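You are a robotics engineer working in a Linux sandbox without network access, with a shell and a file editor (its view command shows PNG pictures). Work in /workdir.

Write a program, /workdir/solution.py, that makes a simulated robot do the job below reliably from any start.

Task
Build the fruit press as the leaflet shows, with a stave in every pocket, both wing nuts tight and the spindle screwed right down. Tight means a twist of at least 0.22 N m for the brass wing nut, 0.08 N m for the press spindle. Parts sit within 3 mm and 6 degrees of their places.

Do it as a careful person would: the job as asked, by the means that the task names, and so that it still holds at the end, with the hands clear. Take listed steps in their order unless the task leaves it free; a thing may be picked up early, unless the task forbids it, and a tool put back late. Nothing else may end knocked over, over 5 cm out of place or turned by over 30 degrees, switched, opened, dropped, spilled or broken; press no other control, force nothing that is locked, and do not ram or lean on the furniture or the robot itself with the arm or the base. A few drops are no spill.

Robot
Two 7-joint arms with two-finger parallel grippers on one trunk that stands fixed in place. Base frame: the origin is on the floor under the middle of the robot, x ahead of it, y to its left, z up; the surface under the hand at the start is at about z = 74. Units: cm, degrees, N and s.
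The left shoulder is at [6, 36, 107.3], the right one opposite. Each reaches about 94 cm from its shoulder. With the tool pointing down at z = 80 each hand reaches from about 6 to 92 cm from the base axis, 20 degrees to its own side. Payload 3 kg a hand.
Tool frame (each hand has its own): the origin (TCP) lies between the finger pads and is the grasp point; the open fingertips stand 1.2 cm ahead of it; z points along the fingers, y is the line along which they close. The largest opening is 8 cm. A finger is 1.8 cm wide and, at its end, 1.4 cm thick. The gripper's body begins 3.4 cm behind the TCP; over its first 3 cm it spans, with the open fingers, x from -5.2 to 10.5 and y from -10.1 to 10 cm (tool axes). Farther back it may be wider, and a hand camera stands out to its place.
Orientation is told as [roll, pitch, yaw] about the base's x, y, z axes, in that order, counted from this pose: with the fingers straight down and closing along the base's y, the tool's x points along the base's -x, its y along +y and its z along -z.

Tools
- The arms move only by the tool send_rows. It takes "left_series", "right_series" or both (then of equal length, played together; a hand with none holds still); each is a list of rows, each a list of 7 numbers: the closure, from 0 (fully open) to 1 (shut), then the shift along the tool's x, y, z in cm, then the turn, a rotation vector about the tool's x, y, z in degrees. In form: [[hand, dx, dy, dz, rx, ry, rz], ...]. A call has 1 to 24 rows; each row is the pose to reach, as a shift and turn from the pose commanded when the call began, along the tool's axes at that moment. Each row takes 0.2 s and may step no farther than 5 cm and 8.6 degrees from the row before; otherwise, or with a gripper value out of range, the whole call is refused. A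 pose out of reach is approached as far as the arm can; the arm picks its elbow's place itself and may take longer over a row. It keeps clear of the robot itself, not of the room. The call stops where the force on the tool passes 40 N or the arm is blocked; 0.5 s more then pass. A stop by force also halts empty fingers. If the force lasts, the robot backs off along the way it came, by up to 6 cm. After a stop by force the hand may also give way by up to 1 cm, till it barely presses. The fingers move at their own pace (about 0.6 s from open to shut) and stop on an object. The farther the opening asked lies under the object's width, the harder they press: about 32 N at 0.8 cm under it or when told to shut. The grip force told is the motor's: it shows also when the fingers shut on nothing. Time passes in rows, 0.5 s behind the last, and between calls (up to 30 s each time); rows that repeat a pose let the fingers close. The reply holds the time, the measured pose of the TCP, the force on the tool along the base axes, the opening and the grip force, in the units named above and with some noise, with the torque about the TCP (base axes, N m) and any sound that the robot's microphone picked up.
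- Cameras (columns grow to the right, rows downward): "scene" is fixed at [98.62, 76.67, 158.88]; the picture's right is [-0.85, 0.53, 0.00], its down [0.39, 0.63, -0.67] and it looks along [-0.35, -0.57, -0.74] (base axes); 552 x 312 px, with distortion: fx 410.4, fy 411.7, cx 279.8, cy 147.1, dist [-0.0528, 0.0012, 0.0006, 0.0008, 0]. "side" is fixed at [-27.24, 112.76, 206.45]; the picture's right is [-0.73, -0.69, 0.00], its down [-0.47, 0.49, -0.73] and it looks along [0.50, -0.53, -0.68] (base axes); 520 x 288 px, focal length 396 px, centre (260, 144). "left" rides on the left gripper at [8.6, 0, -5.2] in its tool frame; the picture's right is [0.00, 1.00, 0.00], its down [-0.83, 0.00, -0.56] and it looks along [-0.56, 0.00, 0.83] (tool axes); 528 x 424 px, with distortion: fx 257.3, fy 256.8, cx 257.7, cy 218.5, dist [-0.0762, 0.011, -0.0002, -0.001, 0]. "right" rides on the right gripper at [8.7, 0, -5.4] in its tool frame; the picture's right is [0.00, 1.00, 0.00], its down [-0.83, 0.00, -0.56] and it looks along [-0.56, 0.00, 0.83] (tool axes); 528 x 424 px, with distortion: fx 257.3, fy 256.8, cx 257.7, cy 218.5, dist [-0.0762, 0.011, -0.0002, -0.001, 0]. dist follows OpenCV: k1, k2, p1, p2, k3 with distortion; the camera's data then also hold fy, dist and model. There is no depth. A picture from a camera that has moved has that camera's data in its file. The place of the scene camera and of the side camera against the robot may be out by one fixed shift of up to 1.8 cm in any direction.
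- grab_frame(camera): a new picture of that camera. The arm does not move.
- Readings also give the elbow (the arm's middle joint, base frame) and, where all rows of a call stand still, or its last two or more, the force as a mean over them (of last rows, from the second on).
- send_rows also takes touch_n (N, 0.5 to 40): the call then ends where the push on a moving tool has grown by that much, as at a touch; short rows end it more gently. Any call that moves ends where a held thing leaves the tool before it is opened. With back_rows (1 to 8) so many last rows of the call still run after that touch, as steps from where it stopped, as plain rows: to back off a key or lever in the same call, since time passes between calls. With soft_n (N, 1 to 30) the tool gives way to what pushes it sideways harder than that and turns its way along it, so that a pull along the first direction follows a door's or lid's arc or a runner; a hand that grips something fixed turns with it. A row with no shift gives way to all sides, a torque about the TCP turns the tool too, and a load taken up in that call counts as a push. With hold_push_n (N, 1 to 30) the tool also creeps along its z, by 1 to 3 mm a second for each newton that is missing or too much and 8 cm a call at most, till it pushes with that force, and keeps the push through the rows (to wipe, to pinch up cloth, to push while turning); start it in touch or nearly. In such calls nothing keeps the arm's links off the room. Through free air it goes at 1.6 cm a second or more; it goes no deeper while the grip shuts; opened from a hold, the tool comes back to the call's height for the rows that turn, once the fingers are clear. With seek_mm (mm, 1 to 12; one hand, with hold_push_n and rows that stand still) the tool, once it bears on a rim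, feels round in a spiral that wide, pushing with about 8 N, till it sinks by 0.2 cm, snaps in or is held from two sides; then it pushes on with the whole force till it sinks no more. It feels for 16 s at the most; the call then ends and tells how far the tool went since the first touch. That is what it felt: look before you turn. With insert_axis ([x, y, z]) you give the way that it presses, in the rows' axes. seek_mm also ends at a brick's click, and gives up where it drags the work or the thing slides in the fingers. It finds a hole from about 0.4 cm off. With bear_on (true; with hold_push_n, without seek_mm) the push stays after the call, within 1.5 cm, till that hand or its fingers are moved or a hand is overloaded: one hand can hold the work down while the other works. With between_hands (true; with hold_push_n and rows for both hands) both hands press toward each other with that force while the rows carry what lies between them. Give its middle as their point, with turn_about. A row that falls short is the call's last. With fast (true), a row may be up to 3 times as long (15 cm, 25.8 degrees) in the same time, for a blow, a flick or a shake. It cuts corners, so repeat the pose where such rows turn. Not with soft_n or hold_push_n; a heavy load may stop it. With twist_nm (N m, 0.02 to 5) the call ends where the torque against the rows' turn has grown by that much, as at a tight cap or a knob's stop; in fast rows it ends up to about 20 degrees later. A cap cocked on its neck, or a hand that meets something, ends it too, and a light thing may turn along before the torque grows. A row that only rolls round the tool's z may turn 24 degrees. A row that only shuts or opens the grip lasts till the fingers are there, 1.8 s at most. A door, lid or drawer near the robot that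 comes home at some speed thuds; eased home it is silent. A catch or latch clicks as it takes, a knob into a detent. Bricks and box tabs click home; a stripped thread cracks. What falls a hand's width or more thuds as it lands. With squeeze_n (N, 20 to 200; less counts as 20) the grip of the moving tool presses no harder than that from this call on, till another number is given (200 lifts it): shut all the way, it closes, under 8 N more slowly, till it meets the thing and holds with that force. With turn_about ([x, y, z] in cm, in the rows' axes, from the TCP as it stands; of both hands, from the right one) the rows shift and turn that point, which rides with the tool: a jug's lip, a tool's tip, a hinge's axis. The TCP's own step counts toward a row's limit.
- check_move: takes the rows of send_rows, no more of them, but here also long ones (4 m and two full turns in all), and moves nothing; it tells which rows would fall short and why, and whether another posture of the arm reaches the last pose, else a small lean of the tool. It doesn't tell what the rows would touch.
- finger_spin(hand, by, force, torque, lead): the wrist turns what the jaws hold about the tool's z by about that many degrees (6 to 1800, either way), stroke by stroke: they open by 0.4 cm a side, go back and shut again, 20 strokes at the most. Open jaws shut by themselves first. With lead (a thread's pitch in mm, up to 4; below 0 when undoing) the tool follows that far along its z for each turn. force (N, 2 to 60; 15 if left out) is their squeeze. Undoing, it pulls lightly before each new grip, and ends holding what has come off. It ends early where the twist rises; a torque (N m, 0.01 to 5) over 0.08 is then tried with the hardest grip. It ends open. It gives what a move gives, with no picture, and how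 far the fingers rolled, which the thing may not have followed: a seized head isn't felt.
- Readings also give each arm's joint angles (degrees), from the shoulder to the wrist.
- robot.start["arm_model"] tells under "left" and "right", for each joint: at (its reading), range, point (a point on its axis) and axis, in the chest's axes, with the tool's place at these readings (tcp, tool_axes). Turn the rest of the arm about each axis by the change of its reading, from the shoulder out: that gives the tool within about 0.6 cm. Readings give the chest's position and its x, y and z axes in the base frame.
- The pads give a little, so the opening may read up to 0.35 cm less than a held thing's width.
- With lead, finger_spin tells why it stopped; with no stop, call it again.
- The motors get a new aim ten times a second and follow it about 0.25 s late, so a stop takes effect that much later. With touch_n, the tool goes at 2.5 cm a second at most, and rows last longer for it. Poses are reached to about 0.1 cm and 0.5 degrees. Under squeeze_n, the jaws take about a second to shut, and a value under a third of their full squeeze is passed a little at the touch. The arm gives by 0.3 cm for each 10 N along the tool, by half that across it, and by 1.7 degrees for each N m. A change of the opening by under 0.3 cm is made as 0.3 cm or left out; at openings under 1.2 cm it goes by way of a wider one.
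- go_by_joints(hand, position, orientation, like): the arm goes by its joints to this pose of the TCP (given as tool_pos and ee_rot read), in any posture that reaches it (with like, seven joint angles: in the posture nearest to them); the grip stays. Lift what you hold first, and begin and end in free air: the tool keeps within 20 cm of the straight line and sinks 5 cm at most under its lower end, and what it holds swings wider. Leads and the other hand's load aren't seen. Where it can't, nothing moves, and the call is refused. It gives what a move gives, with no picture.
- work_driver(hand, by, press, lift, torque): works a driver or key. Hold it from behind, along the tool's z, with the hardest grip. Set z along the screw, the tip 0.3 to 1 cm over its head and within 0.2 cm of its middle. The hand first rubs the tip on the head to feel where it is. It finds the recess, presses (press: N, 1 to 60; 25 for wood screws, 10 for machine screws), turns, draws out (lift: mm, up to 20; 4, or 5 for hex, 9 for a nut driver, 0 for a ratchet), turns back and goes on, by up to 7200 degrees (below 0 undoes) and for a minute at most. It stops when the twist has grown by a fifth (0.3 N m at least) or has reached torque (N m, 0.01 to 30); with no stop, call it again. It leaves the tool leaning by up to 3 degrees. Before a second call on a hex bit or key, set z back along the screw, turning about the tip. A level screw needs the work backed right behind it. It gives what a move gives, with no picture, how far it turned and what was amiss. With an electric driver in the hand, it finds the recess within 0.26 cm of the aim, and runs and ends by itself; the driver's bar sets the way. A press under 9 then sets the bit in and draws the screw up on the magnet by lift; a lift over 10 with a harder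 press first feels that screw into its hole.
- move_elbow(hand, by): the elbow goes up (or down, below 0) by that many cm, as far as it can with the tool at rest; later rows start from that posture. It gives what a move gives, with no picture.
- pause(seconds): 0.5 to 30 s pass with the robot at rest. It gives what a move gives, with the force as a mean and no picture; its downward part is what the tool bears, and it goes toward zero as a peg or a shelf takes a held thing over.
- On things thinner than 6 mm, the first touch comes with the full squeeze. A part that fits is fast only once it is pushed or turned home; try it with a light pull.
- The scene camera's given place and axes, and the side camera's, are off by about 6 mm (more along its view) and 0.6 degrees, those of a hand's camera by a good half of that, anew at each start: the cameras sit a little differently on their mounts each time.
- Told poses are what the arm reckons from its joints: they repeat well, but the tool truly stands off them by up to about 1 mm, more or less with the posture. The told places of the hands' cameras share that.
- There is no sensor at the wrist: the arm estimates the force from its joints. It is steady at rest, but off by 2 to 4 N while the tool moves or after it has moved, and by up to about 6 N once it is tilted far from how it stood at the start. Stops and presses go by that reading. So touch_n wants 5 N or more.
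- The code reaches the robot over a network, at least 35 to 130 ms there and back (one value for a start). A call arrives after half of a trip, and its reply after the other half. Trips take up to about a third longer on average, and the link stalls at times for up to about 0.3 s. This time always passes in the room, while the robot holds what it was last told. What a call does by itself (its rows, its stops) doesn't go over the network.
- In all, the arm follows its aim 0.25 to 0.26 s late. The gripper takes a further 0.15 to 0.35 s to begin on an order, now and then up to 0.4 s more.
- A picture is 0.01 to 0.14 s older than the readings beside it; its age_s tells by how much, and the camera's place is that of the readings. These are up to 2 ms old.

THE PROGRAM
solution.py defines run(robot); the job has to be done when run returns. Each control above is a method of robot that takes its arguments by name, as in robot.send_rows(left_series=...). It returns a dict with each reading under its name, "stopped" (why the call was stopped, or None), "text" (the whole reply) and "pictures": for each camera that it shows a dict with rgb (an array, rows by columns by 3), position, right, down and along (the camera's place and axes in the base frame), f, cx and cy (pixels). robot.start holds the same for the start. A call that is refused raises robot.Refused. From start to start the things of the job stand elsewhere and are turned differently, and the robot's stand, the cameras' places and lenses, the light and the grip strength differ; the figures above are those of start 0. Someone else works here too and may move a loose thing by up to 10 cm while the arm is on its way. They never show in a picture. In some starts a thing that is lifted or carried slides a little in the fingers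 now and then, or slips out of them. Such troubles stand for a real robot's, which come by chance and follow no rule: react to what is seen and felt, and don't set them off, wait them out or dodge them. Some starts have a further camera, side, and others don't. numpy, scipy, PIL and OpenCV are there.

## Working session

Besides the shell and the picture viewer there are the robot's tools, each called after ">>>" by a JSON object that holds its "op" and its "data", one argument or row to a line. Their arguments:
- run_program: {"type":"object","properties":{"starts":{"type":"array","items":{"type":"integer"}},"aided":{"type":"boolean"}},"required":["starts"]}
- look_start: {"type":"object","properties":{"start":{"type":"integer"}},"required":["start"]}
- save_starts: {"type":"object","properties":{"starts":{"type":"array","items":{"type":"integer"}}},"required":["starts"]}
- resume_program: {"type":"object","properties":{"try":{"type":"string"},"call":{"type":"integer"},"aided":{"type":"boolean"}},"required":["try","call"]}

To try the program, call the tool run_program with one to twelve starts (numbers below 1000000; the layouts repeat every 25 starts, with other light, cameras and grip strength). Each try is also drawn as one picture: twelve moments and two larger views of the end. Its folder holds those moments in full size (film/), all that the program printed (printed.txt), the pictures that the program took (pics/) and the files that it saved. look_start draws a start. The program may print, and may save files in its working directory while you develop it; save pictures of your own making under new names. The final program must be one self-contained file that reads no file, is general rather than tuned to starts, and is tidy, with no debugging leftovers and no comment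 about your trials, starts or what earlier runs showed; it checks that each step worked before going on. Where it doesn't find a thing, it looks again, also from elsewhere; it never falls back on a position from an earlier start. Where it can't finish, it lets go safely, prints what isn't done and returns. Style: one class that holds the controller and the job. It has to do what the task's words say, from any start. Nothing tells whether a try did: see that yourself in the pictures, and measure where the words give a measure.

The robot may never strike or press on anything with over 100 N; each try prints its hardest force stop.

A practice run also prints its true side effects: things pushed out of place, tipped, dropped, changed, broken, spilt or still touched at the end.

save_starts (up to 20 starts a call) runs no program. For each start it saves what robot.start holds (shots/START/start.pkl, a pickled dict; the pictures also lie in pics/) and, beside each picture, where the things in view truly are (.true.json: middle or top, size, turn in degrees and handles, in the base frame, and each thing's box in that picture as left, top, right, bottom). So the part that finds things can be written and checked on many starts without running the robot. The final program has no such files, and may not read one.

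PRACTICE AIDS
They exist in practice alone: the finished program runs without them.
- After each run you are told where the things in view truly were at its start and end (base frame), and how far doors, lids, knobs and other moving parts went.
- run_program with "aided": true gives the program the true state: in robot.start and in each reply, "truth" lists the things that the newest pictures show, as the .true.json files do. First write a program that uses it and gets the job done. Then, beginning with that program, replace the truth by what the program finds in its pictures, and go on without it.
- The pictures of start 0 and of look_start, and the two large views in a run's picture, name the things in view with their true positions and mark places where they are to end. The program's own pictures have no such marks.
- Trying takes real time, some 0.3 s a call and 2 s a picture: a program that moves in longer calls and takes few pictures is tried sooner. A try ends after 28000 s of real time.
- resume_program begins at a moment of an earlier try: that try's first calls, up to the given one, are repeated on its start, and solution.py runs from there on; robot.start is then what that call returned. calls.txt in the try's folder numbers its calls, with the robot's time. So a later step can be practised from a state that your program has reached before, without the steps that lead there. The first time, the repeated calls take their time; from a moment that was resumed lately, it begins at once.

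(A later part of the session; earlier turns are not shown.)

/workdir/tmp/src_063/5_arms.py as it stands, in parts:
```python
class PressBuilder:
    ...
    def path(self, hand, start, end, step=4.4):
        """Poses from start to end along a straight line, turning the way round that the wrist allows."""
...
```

>>> {"op": "run_program", "data": {
  "starts": [148,149,150,151,152,153,154,155,156,157,158,159]
}}

```text
start 148: the program ran to its end; ended at 1431 s after 857 calls; force stops 0; side effects: none; picture: runs/064_start148/film.png
truly, at the start (base frame, cm): press pan middle [70.7, 3.3, 81.7], turned 115.0 degrees; drain plate middle [50.9, 7.4, 75.3], turned -99.0 degrees; beech stave middle [50.5, 43.2, 79.0], turned -76.0 degrees; beech stave middle [51.8, 37.9, 79.0], turned -76.0 degrees; beech stave middle [53.1, 32.7, 79.0], turned -76.0 degrees; beech stave middle [54.4, 27.4, 79.0], turned -76.0 degrees; beech stave middle [55.3, 44.4, 79.0], turned -76.0 degrees; beech stave middle [56.6, 39.1, 79.0], turned -76.0 degrees; beech stave middle [58.0, 33.9, 79.0], turned -76.0 degrees; beech stave middle [59.3, 28.7, 79.0], turned -76.0 degrees; beech stave middle [60.2, 45.6, 79.0], turned -76.0 degrees; beech stave middle [61.5, 40.4, 79.0], turned -76.0 degrees; beech stave middle [62.8, 35.1, 79.0], turned -76.0 degrees; beech stave middle [64.1, 29.9, 79.0], turned -76.0 degrees; red hoop middle [73.8, -27.2, 74.8], turned -58.0 degrees; pressure plate middle [80.9, 33.1, 76.7], turned 68.0 degrees
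truly, at the end (base frame, cm): press pan middle [66.9, 1.2, 81.7], turned 115.0 degrees; drain plate middle [65.9, 0.6, 78.3], turned -74.0 degrees; beech stave middle [64.9, 5.9, 81.5], turned 10.0 degrees; beech stave middle [67.6, 5.6, 81.5], turned -20.0 degrees; beech stave middle [69.8, 4.1, 81.5], turned -50.0 degrees; beech stave middle [70.9, 1.6, 81.5], turned -80.0 degrees; beech stave middle [70.7, -1.1, 81.5], turned -110.0 degrees; beech stave middle [69.2, -3.3, 81.5], turned -140.0 degrees; beech stave middle [66.7, -4.4, 81.5], turned 10.0 degrees; beech stave middle [64.0, -4.2, 81.5], turned -20.0 degrees; beech stave middle [61.8, -2.7, 81.5], turned -50.0 degrees; beech stave middle [60.6, -0.2, 81.5], turned -80.0 degrees; beech stave middle [60.9, 2.5, 81.5], turned -110.0 degrees; beech stave middle [62.4, 4.7, 81.5], turned -140.0 degrees; red hoop middle [65.8, 0.8, 85.4], turned 115.0 degrees; pressure plate middle [65.7, 0.6, 82.3], turned 18.0 degrees
The drain is in place.
The stave 1 is in place.
The stave 2 is in place.
The stave 3 is in place.
The stave 4 is in place.
The stave 5 is in place.
The stave 6 is in place.
The stave 7 is in place.
The stave 8 is in place.
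The stave 9 is in place.
The stave 10 is in place.
The stave 11 is in place.
The stave 12 is in place.
The hoop is in place.
The plate is in place.
The beam is in place.
Trouble: the first nut slipped out of the fingers.
The first nut holds a twist of 0.86 N m.
The first nut is in place.
The second nut holds a twist of 0.99 N m.
The second nut is in place.
The spindle holds a twist of 1.14 N m.
The spindle is in place.
The press is built.

start 149: the program ran to its end; ended at 1383 s after 768 calls; force stops 0; side effects: none; picture: runs/064_start149/film.png
truly, at the start (base frame, cm): press pan middle [78.9, 5.5, 81.7], turned 119.0 degrees; drain plate middle [79.6, 34.0, 75.3], turned -22.0 degrees; beech stave middle [58.1, 42.9, 79.0], turned -83.0 degrees; beech stave middle [58.7, 37.6, 79.0], turned -83.0 degrees; beech stave middle [59.4, 32.2, 79.0], turned -83.0 degrees; beech stave middle [60.1, 26.9, 79.0], turned -83.0 degrees; beech stave middle [63.0, 43.6, 79.0], turned -83.0 degrees; beech stave middle [63.7, 38.2, 79.0], turned -83.0 degrees; beech stave middle [64.4, 32.9, 79.0], turned -83.0 degrees; beech stave middle [65.0, 27.5, 79.0], turned -83.0 degrees; beech stave middle [68.0, 44.2, 79.0], turned -83.0 degrees; beech stave middle [68.7, 38.8, 79.0], turned -83.0 degrees; beech stave middle [69.3, 33.5, 79.0], turned -83.0 degrees; beech stave middle [70.0, 28.1, 79.0], turned -83.0 degrees; red hoop middle [86.9, -20.7, 74.8], turned -87.0 degrees; pressure plate middle [83.0, 48.7, 76.7], turned 80.0 degrees
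truly, at the end (base frame, cm): press pan middle [66.8, 5.4, 81.7], turned 123.0 degrees; drain plate middle [65.8, 4.7, 78.3], turned 41.0 degrees; beech stave middle [64.2, 9.7, 81.5], turned 18.0 degrees; beech stave middle [66.9, 9.8, 81.5], turned -13.0 degrees; beech stave middle [69.3, 8.6, 81.5], turned -42.0 degrees; beech stave middle [70.8, 6.3, 81.5], turned -73.0 degrees; beech stave middle [70.9, 3.6, 81.5], turned -102.0 degrees; beech stave middle [69.7, 1.2, 81.5], turned -133.0 degrees; beech stave middle [67.4, -0.3, 81.5], turned -162.0 degrees; beech stave middle [64.7, -0.4, 81.5], turned -12.0 degrees; beech stave middle [62.3, 0.9, 81.5], turned -42.0 degrees; beech stave middle [60.8, 3.1, 81.5], turned -72.0 degrees; beech stave middle [60.6, 5.9, 81.5], turned -102.0 degrees; beech stave middle [61.9, 8.2, 81.5], turned -132.0 degrees; red hoop middle [65.8, 4.8, 85.4], turned -57.0 degrees; pressure plate middle [65.8, 4.7, 82.3], turned 8.0 degrees
The drain is in place.
The stave 1 is in place.
The stave 2 is in place.
The stave 3 is in place.
The stave 4 is in place.
The stave 5 is in place.
The stave 6 is in place.
The stave 7 is in place.
The stave 8 is in place.
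The stave 9 is in place.
The stave 10 is in place.
The stave 11 is in place.
The stave 12 is in place.
The hoop is in place.
The plate is in place.
The beam is in place.
The first nut holds a twist of 0.76 N m.
The first nut is in place.
The second nut holds a twist of 0.71 N m.
The second nut is in place.
The spindle holds a twist of 1.11 N m.
The spindle is in place.
The press is built.

start 150: the program ran to its end; ended at 1613 s after 945 calls; force stops 0; side effects: none; picture: runs/064_start150/film.png
truly, at the start (base frame, cm): press pan middle [67.7, 14.6, 81.7], turned -173.0 degrees; drain plate middle [89.2, 35.7, 75.3], turned 173.0 degrees; beech stave middle [49.4, 49.0, 79.0], turned -86.0 degrees; beech stave middle [49.8, 43.6, 79.0], turned -86.0 degrees; beech stave middle [50.1, 38.2, 79.0], turned -86.0 degrees; beech stave middle [50.5, 32.8, 79.0], turned -86.0 degrees; beech stave middle [54.4, 49.3, 79.0], turned -86.0 degrees; beech stave middle [54.7, 43.9, 79.0], turned -86.0 degrees; beech stave middle [55.1, 38.5, 79.0], turned -86.0 degrees; beech stave middle [55.5, 33.1, 79.0], turned -86.0 degrees; beech stave middle [59.4, 49.6, 79.0], turned -86.0 degrees; beech stave middle [59.7, 44.3, 79.0], turned -86.0 degrees; beech stave middle [60.1, 38.9, 79.0], turned -86.0 degrees; beech stave middle [60.5, 33.5, 79.0], turned -86.0 degrees; red hoop middle [72.5, -11.7, 74.8], turned -95.0 degrees; pressure plate middle [71.2, 47.6, 76.7], turned -87.0 degrees
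truly, at the end (base frame, cm): press pan middle [58.7, 14.4, 81.7], turned 150.0 degrees; drain plate middle [58.0, 13.3, 78.3], turned -52.0 degrees; beech stave middle [54.4, 17.1, 81.5], turned -135.0 degrees; beech stave middle [56.7, 18.4, 81.5], turned 15.0 degrees; beech stave middle [59.4, 18.5, 81.5], turned -15.0 degrees; beech stave middle [61.8, 17.1, 81.5], turned -46.0 degrees; beech stave middle [63.1, 14.7, 81.5], turned -76.0 degrees; beech stave middle [63.1, 12.0, 81.5], turned -105.0 degrees; beech stave middle [61.6, 9.8, 81.5], turned -135.0 degrees; beech stave middle [59.3, 8.5, 81.5], turned 15.0 degrees; beech stave middle [56.6, 8.4, 81.5], turned -15.0 degrees; beech stave middle [54.3, 9.7, 81.5], turned -45.0 degrees; beech stave middle [53.2, 12.2, 81.5], turned -75.0 degrees; beech stave middle [53.2, 14.7, 81.5], turned -105.0 degrees; red hoop middle [58.7, 14.6, 85.6], turned -30.0 degrees; pressure plate middle [58.2, 13.6, 82.3], turned -132.0 degrees
The drain is in place.
The stave 1 is in place.
The stave 2 is in place.
The stave 3 is in place.
The stave 4 is in place.
The stave 5 is in place.
The stave 6 is in place.
The stave 7 is in place.
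The stave 8 is in place.
The stave 9 is in place.
The stave 10 is in place.
The stave 11 is in place.
The stave 12 is in place.
The hoop is in place.
The plate is in place.
The beam is in place.
The first nut holds a twist of 0.84 N m.
The first nut is in place.
The second nut holds a twist of 0.69 N m.
The second nut is in place.
Trouble: the hand met something above the spindle.
Trouble: the hand met something above the spindle.
Trouble: the hand met something above the spindle.
Trouble: the spindle slipped out of the fingers.
The spindle holds a twist of 1.15 N m.
The spindle is in place.
The press is built.

start 151: the program ran to its end; ended at 1391 s after 856 calls; force stops 0; side effects: none; picture: runs/064_start151/film.png
truly, at the start (base frame, cm): press pan middle [76.0, 16.2, 81.7], turned 172.0 degrees; drain plate middle [82.6, 38.8, 75.3], turned 58.0 degrees; beech stave middle [56.8, 51.6, 79.0], turned -84.0 degrees; beech stave middle [57.3, 46.2, 79.0], turned -84.0 degrees; beech stave middle [57.9, 40.8, 79.0], turned -84.0 degrees; beech stave middle [58.4, 35.5, 79.0], turned -84.0 degrees; beech stave middle [61.7, 52.1, 79.0], turned -84.0 degrees; beech stave middle [62.3, 46.7, 79.0], turned -84.0 degrees; beech stave middle [62.9, 41.4, 79.0], turned -84.0 degrees; beech stave middle [63.4, 36.0, 79.0], turned -84.0 degrees; beech stave middle [66.7, 52.6, 79.0], turned -84.0 degrees; beech stave middle [67.3, 47.2, 79.0], turned -84.0 degrees; beech stave middle [67.8, 41.9, 79.0], turned -84.0 degrees; beech stave middle [68.4, 36.5, 79.0], turned -84.0 degrees; red hoop middle [86.8, -17.6, 74.8], turned 12.0 degrees; pressure plate middle [77.5, 61.4, 76.7], turned -75.0 degrees
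truly, at the end (base frame, cm): press pan middle [66.8, 10.4, 81.7], turned 131.0 degrees; drain plate middle [65.9, 9.6, 78.3], turned 24.0 degrees; beech stave middle [63.6, 14.4, 81.5], turned -154.0 degrees; beech stave middle [66.3, 14.8, 81.5], turned -4.0 degrees; beech stave middle [68.8, 14.0, 81.5], turned -34.0 degrees; beech stave middle [70.6, 12.0, 81.5], turned -64.0 degrees; beech stave middle [71.1, 9.3, 81.5], turned -94.0 degrees; beech stave middle [70.3, 6.7, 81.5], turned -124.0 degrees; beech stave middle [68.3, 5.0, 81.5], turned -153.0 degrees; beech stave middle [65.6, 4.4, 81.5], turned -4.0 degrees; beech stave middle [63.0, 5.3, 81.5], turned -34.0 degrees; beech stave middle [61.2, 7.3, 81.5], turned -64.0 degrees; beech stave middle [60.7, 10.0, 81.5], turned -94.0 degrees; beech stave middle [61.6, 12.6, 81.5], turned -124.0 degrees; red hoop middle [65.8, 9.7, 85.4], turned 132.0 degrees; pressure plate middle [65.9, 9.6, 82.3], turned -139.0 degrees
The drain is in place.
The stave 1 is in place.
The stave 2 is in place.
The stave 3 is in place.
The stave 4 is in place.
The stave 5 is in place.
The stave 6 is in place.
The stave 7 is in place.
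The stave 8 is in place.
The stave 9 is in place.
The stave 10 is in place.
The stave 11 is in place.
The stave 12 is in place.
The hoop is in place.
The plate is in place.
The beam is in place.
The first nut holds a twist of 0.83 N m.
The first nut is in place.
The second nut holds a twist of 0.86 N m.
The second nut is in place.
The spindle holds a twist of 1.22 N m.
The spindle is in place.
The press is built.

start 152: the program ran to its end; ended at 1372 s after 834 calls; force stops 0; side effects: none; picture: runs/064_start152/film.png
truly, at the start (base frame, cm): press pan middle [73.9, 14.1, 81.7], turned 104.0 degrees; drain plate middle [74.3, 41.5, 75.3], turned -178.0 degrees; beech stave middle [51.7, 51.4, 79.0], turned -90.0 degrees; beech stave middle [51.7, 46.0, 79.0], turned -90.0 degrees; beech stave middle [51.7, 40.6, 79.0], turned -90.0 degrees; beech stave middle [51.7, 35.2, 79.0], turned -90.0 degrees; beech stave middle [56.7, 51.4, 79.0], turned -90.0 degrees; beech stave middle [56.7, 46.0, 79.0], turned -90.0 degrees; beech stave middle [56.7, 40.6, 79.0], turned -90.0 degrees; beech stave middle [56.7, 35.2, 79.0], turned -90.0 degrees; beech stave middle [61.7, 51.5, 79.0], turned -90.0 degrees; beech stave middle [61.7, 46.1, 79.0], turned -90.0 degrees; beech stave middle [61.7, 40.7, 79.0], turned -90.0 degrees; beech stave middle [61.7, 35.3, 79.0], turned -90.0 degrees; red hoop middle [80.1, -16.3, 74.8], turned 141.0 degrees; pressure plate middle [86.9, 50.3, 76.7], turned 20.0 degrees
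truly, at the end (base frame, cm): press pan middle [61.8, 11.1, 81.7], turned 132.0 degrees; drain plate middle [60.9, 10.3, 78.3], turned 149.0 degrees; beech stave middle [58.5, 15.0, 81.5], turned -153.0 degrees; beech stave middle [61.2, 15.5, 81.5], turned -3.0 degrees; beech stave middle [63.7, 14.6, 81.5], turned -33.0 degrees; beech stave middle [65.5, 12.6, 81.5], turned -63.0 degrees; beech stave middle [66.1, 10.0, 81.5], turned -93.0 degrees; beech stave middle [65.2, 7.4, 81.5], turned -123.0 degrees; beech stave middle [63.3, 5.6, 81.5], turned -153.0 degrees; beech stave middle [60.6, 5.0, 81.5], turned -3.0 degrees; beech stave middle [58.0, 5.9, 81.5], turned -33.0 degrees; beech stave middle [56.2, 7.9, 81.5], turned -63.0 degrees; beech stave middle [55.6, 10.6, 81.5], turned -94.0 degrees; beech stave middle [56.5, 13.1, 81.5], turned -123.0 degrees; red hoop middle [60.8, 10.2, 85.4], turned 132.0 degrees; pressure plate middle [60.8, 10.2, 82.3], turned -59.0 degrees
The drain is in place.
The stave 1 is in place.
The stave 2 is in place.
The stave 3 is in place.
The stave 4 is in place.
The stave 5 is in place.
The stave 6 is in place.
The stave 7 is in place.
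The stave 8 is in place.
The stave 9 is in place.
The stave 10 is in place.
The stave 11 is in place.
The stave 12 is in place.
The hoop is in place.
The plate is in place.
The beam is in place.
The first nut holds a twist of 0.84 N m.
The first nut is in place.
The second nut holds a twist of 0.89 N m.
The second nut is in place.
The spindle holds a twist of 0.58 N m.
The spindle is in place.
The press is built.

start 153: the program ran to its end; ended at 1236 s after 754 calls; force stops 0; side effects: none; picture: runs/064_start153/film.png
truly, at the start (base frame, cm): press pan middle [60.8, -0.5, 81.7], turned 81.0 degrees; drain plate middle [79.1, 25.4, 75.3], turned -111.0 degrees; beech stave middle [49.7, 34.8, 79.0], turned -83.0 degrees; beech stave middle [50.4, 29.5, 79.0], turned -83.0 degrees; beech stave middle [51.0, 24.1, 79.0], turned -83.0 degrees; beech stave middle [51.7, 18.7, 79.0], turned -83.0 degrees; beech stave middle [54.7, 35.4, 79.0], turned -83.0 degrees; beech stave middle [55.3, 30.1, 79.0], turned -83.0 degrees; beech stave middle [56.0, 24.7, 79.0], turned -83.0 degrees; beech stave middle [56.6, 19.4, 79.0], turned -83.0 degrees; beech stave middle [59.6, 36.0, 79.0], turned -83.0 degrees; beech stave middle [60.3, 30.7, 79.0], turned -83.0 degrees; beech stave middle [61.0, 25.3, 79.0], turned -83.0 degrees; beech stave middle [61.6, 20.0, 79.0], turned -83.0 degrees; red hoop middle [78.4, -31.1, 74.8], turned 85.0 degrees; pressure plate middle [76.4, 42.8, 76.7], turned 64.0 degrees
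truly, at the end (base frame, cm): press pan middle [60.7, -0.5, 81.7], turned 81.0 degrees; drain plate middle [59.5, -0.3, 78.3], turned -120.0 degrees; beech stave middle [61.6, 4.5, 81.5], turned -24.0 degrees; beech stave middle [63.8, 2.8, 81.5], turned -54.0 degrees; beech stave middle [64.7, 0.2, 81.5], turned -84.0 degrees; beech stave middle [64.3, -2.5, 81.5], turned -114.0 degrees; beech stave middle [62.6, -4.5, 81.5], turned -144.0 degrees; beech stave middle [60.1, -5.5, 81.5], turned 6.0 degrees; beech stave middle [57.4, -5.1, 81.5], turned -24.0 degrees; beech stave middle [55.3, -3.4, 81.5], turned -54.0 degrees; beech stave middle [54.3, -0.8, 81.5], turned -84.0 degrees; beech stave middle [54.7, 1.8, 81.5], turned -114.0 degrees; beech stave middle [56.5, 4.0, 81.5], turned -144.0 degrees; beech stave middle [59.0, 4.9, 81.5], turned 6.0 degrees; red hoop middle [59.5, -0.2, 85.4], turned -99.0 degrees; pressure plate middle [59.5, -0.4, 82.3], turned 40.0 degrees
The drain is in place.
The stave 1 is in place.
The stave 2 is in place.
The stave 3 is in place.
The stave 4 is in place.
The stave 5 is in place.
The stave 6 is in place.
The stave 7 is in place.
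The stave 8 is in place.
The stave 9 is in place.
The stave 10 is in place.
The stave 11 is in place.
The stave 12 is in place.
The hoop is in place.
The plate is in place.
The beam is in place.
The first nut holds a twist of 0.91 N m.
The first nut is in place.
The second nut holds a twist of 0.71 N m.
The second nut is in place.
The spindle holds a twist of 0.94 N m.
The spindle is in place.
The press is built.

start 154: the program ran to its end; ended at 1366 s after 808 calls; force stops 0; side effects: none; picture: runs/064_start154/film.png
truly, at the start (base frame, cm): press pan middle [71.3, 1.3, 81.7], turned -97.0 degrees; drain plate middle [75.0, 23.9, 75.3], turned -19.0 degrees; beech stave middle [53.3, 41.1, 79.0], turned -88.0 degrees; beech stave middle [53.5, 35.8, 79.0], turned -88.0 degrees; beech stave middle [53.7, 30.4, 79.0], turned -88.0 degrees; beech stave middle [53.9, 25.0, 79.0], turned -88.0 degrees; beech stave middle [58.3, 41.3, 79.0], turned -88.0 degrees; beech stave middle [58.5, 35.9, 79.0], turned -88.0 degrees; beech stave middle [58.7, 30.5, 79.0], turned -88.0 degrees; beech stave middle [58.9, 25.1, 79.0], turned -88.0 degrees; beech stave middle [63.3, 41.5, 79.0], turned -88.0 degrees; beech stave middle [63.5, 36.1, 79.0], turned -88.0 degrees; beech stave middle [63.7, 30.7, 79.0], turned -88.0 degrees; beech stave middle [63.9, 25.3, 79.0], turned -88.0 degrees; red hoop middle [73.1, -25.3, 74.8], turned 90.0 degrees; pressure plate middle [79.0, 44.4, 76.7], turned 33.0 degrees
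truly, at the end (base frame, cm): press pan middle [63.3, 2.4, 81.7], turned -70.0 degrees; drain plate middle [64.5, 2.9, 78.3], turned -58.0 degrees; beech stave middle [64.9, -2.4, 81.5], turned 5.0 degrees; beech stave middle [62.2, -1.9, 81.5], turned -25.0 degrees; beech stave middle [60.1, -0.2, 81.5], turned -55.0 degrees; beech stave middle [59.2, 2.4, 81.5], turned -84.0 degrees; beech stave middle [59.6, 5.0, 81.5], turned -115.0 degrees; beech stave middle [66.6, 7.6, 81.5], turned -25.0 degrees; beech stave middle [68.7, 5.9, 81.5], turned -55.0 degrees; beech stave middle [69.6, 3.4, 81.5], turned -85.0 degrees; beech stave middle [69.1, 0.7, 81.5], turned -115.0 degrees; beech stave middle [67.4, -1.4, 81.5], turned -144.0 degrees; red hoop middle [64.5, 2.9, 85.4], turned -69.0 degrees; pressure plate middle [64.4, 2.9, 82.3], turned -21.0 degrees; press crossbar middle [64.4, 2.9, 88.4], turned -69.0 degrees; brass wing nut middle [68.2, -7.4, 89.6], turned 88.0 degrees
The drain is in place.
The stave 1 is in place.
The stave 2 is in place.
The stave 3 is in place.
The stave 4 is in place.
The stave 5 is in place.
The stave 6 is in place.
The stave 7 is in place.
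The stave 8 is in place.
The stave 9 is in place.
The stave 10 is in place.
The stave 11 is in place.
The stave 12 is in place.
The hoop is in place.
The plate is in place.
The beam is in place.
The first nut holds a twist of 0.78 N m.
The first nut is in place.
The second nut holds a twist of 0.77 N m.
The second nut is in place.
The spindle holds a twist of 1.12 N m.
The spindle is in place.
The press is built.

start 155: the program ran to its end; ended at 1259 s after 780 calls; force stops 0; side effects: none; picture: runs/064_start155/film.png
truly, at the start (base frame, cm): press pan middle [50.7, 12.6, 81.7], turned -170.0 degrees; drain plate middle [68.1, 31.5, 75.3], turned 149.0 degrees; beech stave middle [41.9, 43.2, 79.0], turned -70.0 degrees; beech stave middle [43.8, 38.1, 79.0], turned -70.0 degrees; beech stave middle [45.6, 33.0, 79.0], turned -70.0 degrees; beech stave middle [47.4, 27.9, 79.0], turned -70.0 degrees; beech stave middle [46.7, 44.8, 79.0], turned -70.0 degrees; beech stave middle [48.5, 39.8, 79.0], turned -70.0 degrees; beech stave middle [50.3, 34.7, 79.0], turned -70.0 degrees; beech stave middle [52.1, 29.6, 79.0], turned -70.0 degrees; beech stave middle [51.4, 46.5, 79.0], turned -70.0 degrees; beech stave middle [53.2, 41.5, 79.0], turned -70.0 degrees; beech stave middle [55.0, 36.4, 79.0], turned -70.0 degrees; beech stave middle [56.8, 31.3, 79.0], turned -70.0 degrees; red hoop middle [63.1, -14.5, 74.8], turned 92.0 degrees; pressure plate middle [70.5, 45.3, 76.7], turned 161.0 degrees
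truly, at the end (base frame, cm): press pan middle [50.7, 12.6, 81.7], turned -170.0 degrees; drain plate middle [50.9, 11.5, 78.3], turned 160.0 degrees; beech stave middle [45.6, 11.9, 81.5], turned -95.0 degrees; beech stave middle [46.6, 14.5, 81.5], turned -125.0 degrees; beech stave middle [48.7, 16.2, 81.5], turned -155.0 degrees; beech stave middle [51.3, 16.7, 81.5], turned -5.0 degrees; beech stave middle [53.9, 15.8, 81.5], turned -35.0 degrees; beech stave middle [55.6, 13.7, 81.5], turned -65.0 degrees; beech stave middle [56.2, 11.1, 81.5], turned -94.0 degrees; beech stave middle [55.3, 8.5, 81.5], turned -125.0 degrees; beech stave middle [53.2, 6.8, 81.5], turned -155.0 degrees; beech stave middle [50.5, 6.3, 81.5], turned -4.0 degrees; beech stave middle [48.0, 7.2, 81.5], turned -35.0 degrees; beech stave middle [46.2, 9.2, 81.5], turned -65.0 degrees; red hoop middle [50.9, 11.6, 85.4], turned -170.0 degrees; pressure plate middle [51.0, 11.6, 82.3], turned 81.0 degrees
The drain is in place.
The stave 1 is in place.
The stave 2 is in place.
The stave 3 is in place.
The stave 4 is in place.
The stave 5 is in place.
The stave 6 is in place.
The stave 7 is in place.
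The stave 8 is in place.
The stave 9 is in place.
The stave 10 is in place.
The stave 11 is in place.
The stave 12 is in place.
The hoop is in place.
The plate is in place.
The beam is in place.
The first nut holds a twist of 0.70 N m.
The first nut is in place.
The second nut holds a twist of 0.70 N m.
The second nut is in place.
The spindle holds a twist of 0.51 N m.
The spindle is in place.
The press is built.

start 156: the program ran to its end; ended at 715 s after 472 calls; force stops 0; side effects: none; picture: runs/064_start156/film.png
truly, at the start (base frame, cm): press pan middle [73.1, 3.0, 81.7], turned -173.0 degrees; drain plate middle [92.8, 23.5, 75.3], turned 108.0 degrees; beech stave middle [60.5, 43.3, 79.0], turned -99.0 degrees; beech stave middle [59.7, 38.0, 79.0], turned -99.0 degrees; beech stave middle [58.9, 32.7, 79.0], turned -99.0 degrees; beech stave middle [58.1, 27.3, 79.0], turned -99.0 degrees; beech stave middle [65.5, 42.6, 79.0], turned -99.0 degrees; beech stave middle [64.7, 37.2, 79.0], turned -99.0 degrees; beech stave middle [63.9, 31.9, 79.0], turned -99.0 degrees; beech stave middle [63.1, 26.6, 79.0], turned -99.0 degrees; beech stave middle [70.4, 41.8, 79.0], turned -99.0 degrees; beech stave middle [69.6, 36.5, 79.0], turned -99.0 degrees; beech stave middle [68.8, 31.2, 79.0], turned -99.0 degrees; beech stave middle [68.0, 25.8, 79.0], turned -99.0 degrees; red hoop middle [88.0, -27.2, 74.8], turned 41.0 degrees; pressure plate middle [89.3, 49.0, 76.7], turned -32.0 degrees
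truly, at the end (base frame, cm): press pan middle [66.0, 6.6, 81.7], turned 126.0 degrees; drain plate middle [92.8, 23.5, 75.3], turned 108.0 degrees; beech stave middle [60.5, 43.3, 79.0], turned -99.0 degrees; beech stave middle [59.7, 38.0, 79.0], turned -99.0 degrees; beech stave middle [58.9, 32.7, 79.0], turned -99.0 degrees; beech stave middle [58.1, 27.3, 79.0], turned -99.0 degrees; beech stave middle [65.5, 42.6, 79.0], turned -99.0 degrees; beech stave middle [64.7, 37.2, 79.0], turned -99.0 degrees; beech stave middle [63.9, 31.9, 79.0], turned -99.0 degrees; beech stave middle [63.1, 26.6, 79.0], turned -99.0 degrees; beech stave middle [70.4, 41.8, 79.0], turned -99.0 degrees; beech stave middle [69.6, 36.5, 79.0], turned -99.0 degrees; beech stave middle [68.8, 31.2, 79.0], turned -99.0 degrees; beech stave middle [68.0, 25.8, 79.0], turned -99.0 degrees; red hoop middle [88.0, -27.2, 74.8], turned 41.0 degrees; pressure plate middle [89.3, 49.0, 76.7], turned -32.0 degrees
Trouble: the drain is not where it was seen.
Trouble: the drain is not where it was seen.
Trouble: the fingers missed the drain.
Trouble: the drain is not where it was seen.
Trouble: the drain is not where it was seen.
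Trouble: the drain is not where it was seen.
Trouble: the drain is not where it was seen.
Trouble: the drain is not where it was seen.
Trouble: the fingers missed the drain.
Not done: drain, stave 1, stave 2, stave 3, stave 4, stave 5, stave 6, stave 7, stave 8, stave 9, stave 10, stave 11, stave 12, hoop, plate, beam, first nut, second nut, spindle.

start 157: the program ran to its end; ended at 1428 s after 819 calls; force stops 0; side effects: none; picture: runs/064_start157/film.png
truly, at the start (base frame, cm): press pan middle [66.7, 11.0, 81.7], turned -3.0 degrees; drain plate middle [81.3, 40.0, 75.3], turned 168.0 degrees; beech stave middle [57.5, 52.8, 79.0], turned -108.0 degrees; beech stave middle [55.8, 47.7, 79.0], turned -108.0 degrees; beech stave middle [54.1, 42.6, 79.0], turned -108.0 degrees; beech stave middle [52.4, 37.5, 79.0], turned -108.0 degrees; beech stave middle [62.2, 51.3, 79.0], turned -108.0 degrees; beech stave middle [60.6, 46.1, 79.0], turned -108.0 degrees; beech stave middle [58.9, 41.0, 79.0], turned -108.0 degrees; beech stave middle [57.2, 35.9, 79.0], turned -108.0 degrees; beech stave middle [67.0, 49.7, 79.0], turned -108.0 degrees; beech stave middle [65.3, 44.6, 79.0], turned -108.0 degrees; beech stave middle [63.6, 39.4, 79.0], turned -108.0 degrees; beech stave middle [61.9, 34.3, 79.0], turned -108.0 degrees; red hoop middle [81.0, -9.1, 74.8], turned -80.0 degrees; pressure plate middle [73.1, 63.6, 76.7], turned -73.0 degrees
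truly, at the end (base frame, cm): press pan middle [59.9, 10.1, 81.7], turned -52.0 degrees; drain plate middle [61.0, 10.8, 78.3], turned 131.0 degrees; beech stave middle [62.9, 6.0, 81.5], turned -157.0 degrees; beech stave middle [60.2, 5.6, 81.5], turned -7.0 degrees; beech stave middle [57.7, 6.6, 81.5], turned -37.0 degrees; beech stave middle [56.1, 8.8, 81.5], turned -67.0 degrees; beech stave middle [55.7, 11.5, 81.5], turned -97.0 degrees; beech stave middle [56.6, 14.0, 81.5], turned -127.0 degrees; beech stave middle [58.8, 15.7, 81.5], turned 24.0 degrees; beech stave middle [61.5, 16.0, 81.5], turned -7.0 degrees; beech stave middle [64.0, 15.0, 81.5], turned -37.0 degrees; beech stave middle [65.7, 12.9, 81.5], turned -67.0 degrees; beech stave middle [66.1, 10.2, 81.5], turned -97.0 degrees; beech stave middle [65.1, 7.7, 81.5], turned -127.0 degrees; red hoop middle [61.0, 10.9, 85.4], turned -52.0 degrees; pressure plate middle [60.9, 10.9, 82.3], turned -139.0 degrees
The drain is in place.
The stave 1 is in place.
The stave 2 is in place.
The stave 3 is in place.
The stave 4 is in place.
The stave 5 is in place.
The stave 6 is in place.
The stave 7 is in place.
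The stave 8 is in place.
The stave 9 is in place.
The stave 10 is in place.
The stave 11 is in place.
The stave 12 is in place.
The hoop is in place.
The plate is in place.
The beam is in place.
The first nut holds a twist of 0.89 N m.
The first nut is in place.
The second nut holds a twist of 0.85 N m.
The second nut is in place.
The spindle holds a twist of 1.41 N m.
The spindle is in place.
The press is built.

start 158: the program ran to its end; ended at 1432 s after 852 calls; force stops 0; side effects: none; picture: runs/064_start158/film.png
truly, at the start (base frame, cm): press pan middle [79.1, 12.5, 81.7], turned -6.0 degrees; drain plate middle [76.2, 31.6, 75.3], turned -3.0 degrees; beech stave middle [57.4, 44.4, 79.0], turned -87.0 degrees; beech stave middle [57.7, 39.0, 79.0], turned -87.0 degrees; beech stave middle [58.0, 33.6, 79.0], turned -87.0 degrees; beech stave middle [58.2, 28.2, 79.0], turned -87.0 degrees; beech stave middle [62.4, 44.6, 79.0], turned -87.0 degrees; beech stave middle [62.7, 39.2, 79.0], turned -87.0 degrees; beech stave middle [63.0, 33.8, 79.0], turned -87.0 degrees; beech stave middle [63.2, 28.5, 79.0], turned -87.0 degrees; beech stave middle [67.4, 44.9, 79.0], turned -87.0 degrees; beech stave middle [67.7, 39.5, 79.0], turned -87.0 degrees; beech stave middle [68.0, 34.1, 79.0], turned -87.0 degrees; beech stave middle [68.2, 28.7, 79.0], turned -87.0 degrees; red hoop middle [79.8, -18.8, 74.8], turned -90.0 degrees; pressure plate middle [80.5, 44.4, 76.7], turned 5.0 degrees
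truly, at the end (base frame, cm): press pan middle [62.2, 10.8, 81.7], turned -55.0 degrees; drain plate middle [63.3, 11.4, 78.3], turned 77.0 degrees; beech stave middle [65.0, 6.6, 81.5], turned -160.0 degrees; beech stave middle [62.3, 6.3, 81.5], turned -10.0 degrees; beech stave middle [59.9, 7.5, 81.5], turned -40.0 degrees; beech stave middle [58.3, 9.7, 81.5], turned -70.0 degrees; beech stave middle [58.1, 12.4, 81.5], turned -100.0 degrees; beech stave middle [59.2, 14.9, 81.5], turned -130.0 degrees; beech stave middle [61.4, 16.4, 81.5], turned 20.0 degrees; beech stave middle [64.2, 16.7, 81.5], turned -10.0 degrees; beech stave middle [66.6, 15.5, 81.5], turned -40.0 degrees; beech stave middle [68.1, 13.3, 81.5], turned -71.0 degrees; beech stave middle [68.4, 10.6, 81.5], turned -100.0 degrees; beech stave middle [67.3, 8.1, 81.5], turned -130.0 degrees; red hoop middle [63.3, 11.6, 85.4], turned -55.0 degrees; pressure plate middle [63.3, 11.5, 82.3], turned -50.0 degrees
The drain is in place.
The stave 1 is in place.
The stave 2 is in place.
The stave 3 is in place.
The stave 4 is in place.
The stave 5 is in place.
The stave 6 is in place.
The stave 7 is in place.
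The stave 8 is in place.
The stave 9 is in place.
The stave 10 is in place.
The stave 11 is in place.
The stave 12 is in place.
Trouble: the hoop is not where it was seen.
The hoop is in place.
The plate is in place.
The beam is in place.
The first nut holds a twist of 0.86 N m.
The first nut is in place.
The second nut holds a twist of 0.85 N m.
The second nut is in place.
The spindle holds a twist of 0.87 N m.
The spindle is in place.
The press is built.

start 159: the program ran to its end; ended at 1267 s after 774 calls; force stops 0; side effects: none; picture: runs/064_start159/film.png
truly, at the start (base frame, cm): press pan middle [61.9, -0.5, 81.7], turned -33.0 degrees; drain plate middle [78.7, 22.9, 75.3], turned -98.0 degrees; beech stave middle [51.0, 41.9, 79.0], turned -91.0 degrees; beech stave middle [50.9, 36.5, 79.0], turned -91.0 degrees; beech stave middle [50.8, 31.1, 79.0], turned -91.0 degrees; beech stave middle [50.7, 25.7, 79.0], turned -91.0 degrees; beech stave middle [56.0, 41.9, 79.0], turned -91.0 degrees; beech stave middle [55.9, 36.5, 79.0], turned -91.0 degrees; beech stave middle [55.8, 31.1, 79.0], turned -91.0 degrees; beech stave middle [55.7, 25.7, 79.0], turned -91.0 degrees; beech stave middle [61.0, 41.8, 79.0], turned -91.0 degrees; beech stave middle [60.9, 36.4, 79.0], turned -91.0 degrees; beech stave middle [60.8, 31.0, 79.0], turned -91.0 degrees; beech stave middle [60.7, 25.6, 79.0], turned -91.0 degrees; red hoop middle [76.5, -27.6, 74.8], turned -127.0 degrees; pressure plate middle [80.2, 39.4, 76.7], turned 139.0 degrees
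truly, at the end (base frame, cm): press pan middle [61.9, -0.5, 81.7], turned -33.0 degrees; drain plate middle [62.5, 0.5, 78.3], turned -117.0 degrees; beech stave middle [66.1, -3.3, 81.5], turned -138.0 degrees; beech stave middle [63.7, -4.6, 81.5], turned 12.0 degrees; beech stave middle [60.9, -4.5, 81.5], turned -18.0 degrees; beech stave middle [58.7, -3.0, 81.5], turned -48.0 degrees; beech stave middle [57.4, -0.6, 81.5], turned -78.0 degrees; beech stave middle [57.6, 2.1, 81.5], turned -108.0 degrees; beech stave middle [59.0, 4.4, 81.5], turned -138.0 degrees; beech stave middle [61.4, 5.7, 81.5], turned -167.0 degrees; beech stave middle [64.1, 5.5, 81.5], turned -18.0 degrees; beech stave middle [66.4, 4.0, 81.5], turned -48.0 degrees; beech stave middle [67.7, 1.6, 81.5], turned -78.0 degrees; beech stave middle [67.5, -1.1, 81.5], turned -108.0 degrees; red hoop middle [62.6, 0.5, 85.4], turned 148.0 degrees; pressure plate middle [62.6, 0.6, 82.3], turned 106.0 degrees
The drain is in place.
The stave 1 is in place.
The stave 2 is in place.
The stave 3 is in place.
The stave 4 is in place.
The stave 5 is in place.
The stave 6 is in place.
The stave 7 is in place.
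The stave 8 is in place.
The stave 9 is in place.
The stave 10 is in place.
The stave 11 is in place.
The stave 12 is in place.
The hoop is in place.
The plate is in place.
The beam is in place.
The first nut holds a twist of 0.84 N m.
The first nut is in place.
The second nut holds a twist of 0.74 N m.
The second nut is in place.
The spindle holds a twist of 1.80 N m.
The spindle is in place.
The press is built.
```

View /workdir/runs/064_start150/film.png

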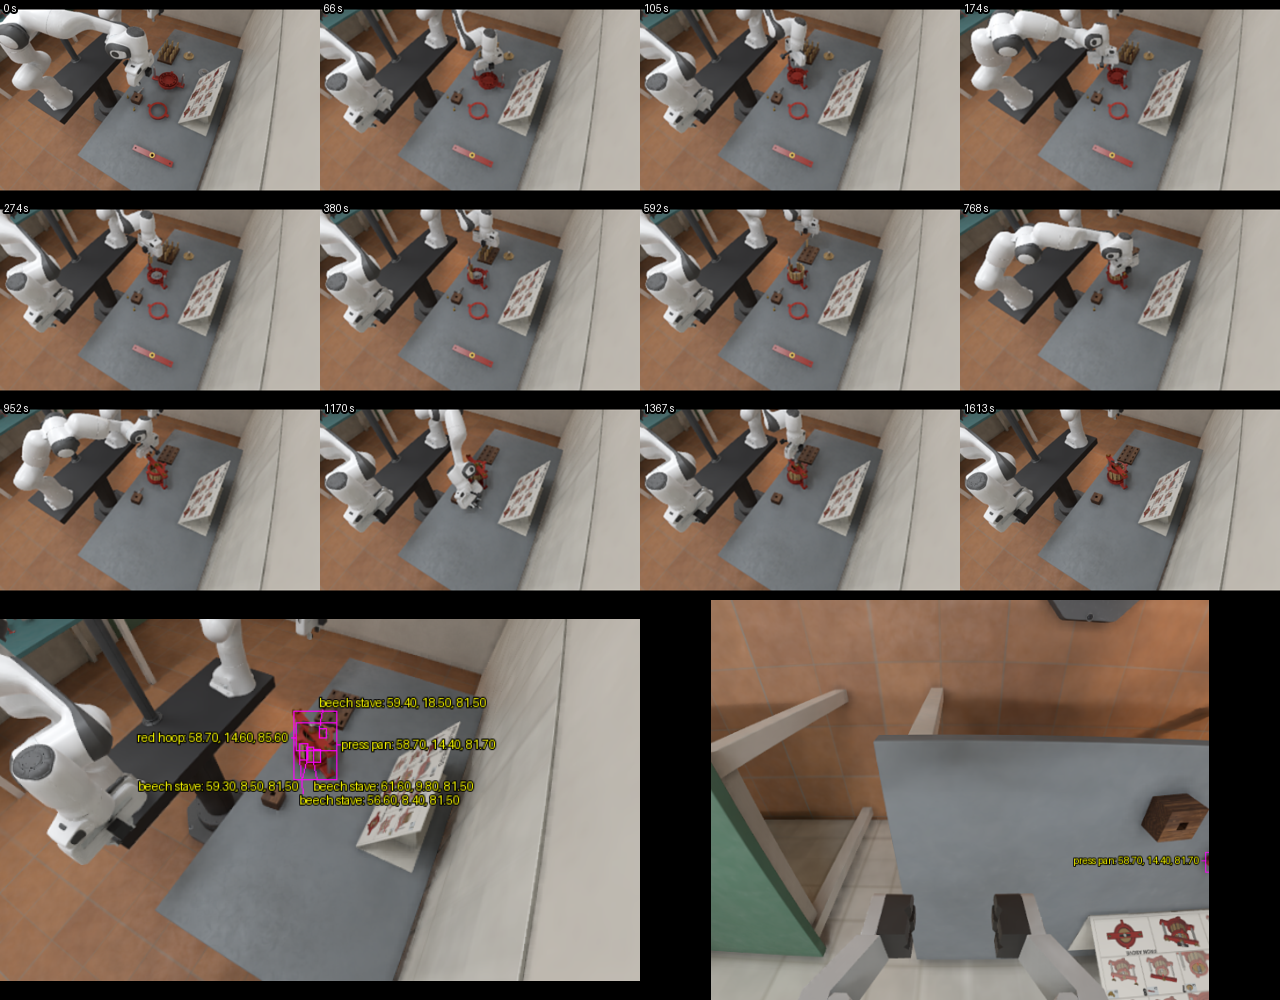

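```bash
cd /workdir; ls runs/064_start150 runs/064_start150/pics | head -30; ls runs/064_start150/pics | wc -l; ls runs/064_start156/pics | wc -l; tail -5 runs/064_start150/calls.txt
```

```text
runs/064_start150:
calls.txt
film
film.png
pics
printed.txt
solution.py

runs/064_start150/pics:
000_left.json
000_left.png
000_right.json
000_right.png
000_scene.json
000_scene.png
000_side.json
000_side.png
004_right.json
004_right.png
008_right.json
008_right.png
013_left.json
013_left.png
016_left.json
016_left.png
021_right.json
021_right.png
025_right.json
025_right.png
029_right.json
212
284
941 1605.1 s send_rows
942 1606.3 s send_rows
943 1607.5 s send_rows
944 1611.0 s send_rows
945 1612.6 s go_by_joints
```

```bash
cd /workdir; ls runs/064_start150/pics/*.png | tail -32 | xargs -n1 basename | tr '\n' ' '; cat > tmp/tp.py <<'E'
import sys,cv2,numpy as np,glob,os
d,cols,sc=sys.argv[1],int(sys.argv[2]),float(sys.argv[3]); ims=[]
for n in sys.argv[4:]:
    f=sorted(glob.glob(f'runs/{d}/pics/{int(n):03d}_*.png'))[0]; im=cv2.resize(cv2.imread(f),None,fx=sc,fy=sc,interpolation=cv2.INTER_AREA if sc<1 else cv2.INTER_CUBIC)
    cv2.putText(im,os.path.basename(f)[:-4],(3,14),0,0.5,(0,255,255),1); ims.append(im)
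while len(ims)%cols: ims.append(np.zeros_like(ims[0]))
cv2.imwrite('tmp/a.png',np.vstack([np.hstack(ims[k:k+cols]) for k in range(0,len(ims),cols)]))
E
python3 tmp/tp.py 064_start150 4 0.7 $(ls runs/064_start150/pics/*.png | tail -20 | xargs -n1 basename | cut -c1-3 | sed 's/^0*//')
```

```text
434_left.png 442_left.png 450_left.png 459_left.png 468_left.png 471_left.png 480_left.png 492_left.png 496_right.png 506_right.png 514_right.png 518_right.png 529_right.png 612_right.png 622_right.png 729_left.png 733_right.png 748_left.png 757_left.png 761_left.png 769_left.png 773_left.png 782_left.png 786_left.png 801_right.png 804_right.png 807_right.png 811_left.png 816_right.png 831_left.png 841_left.png 851_left.png 
```

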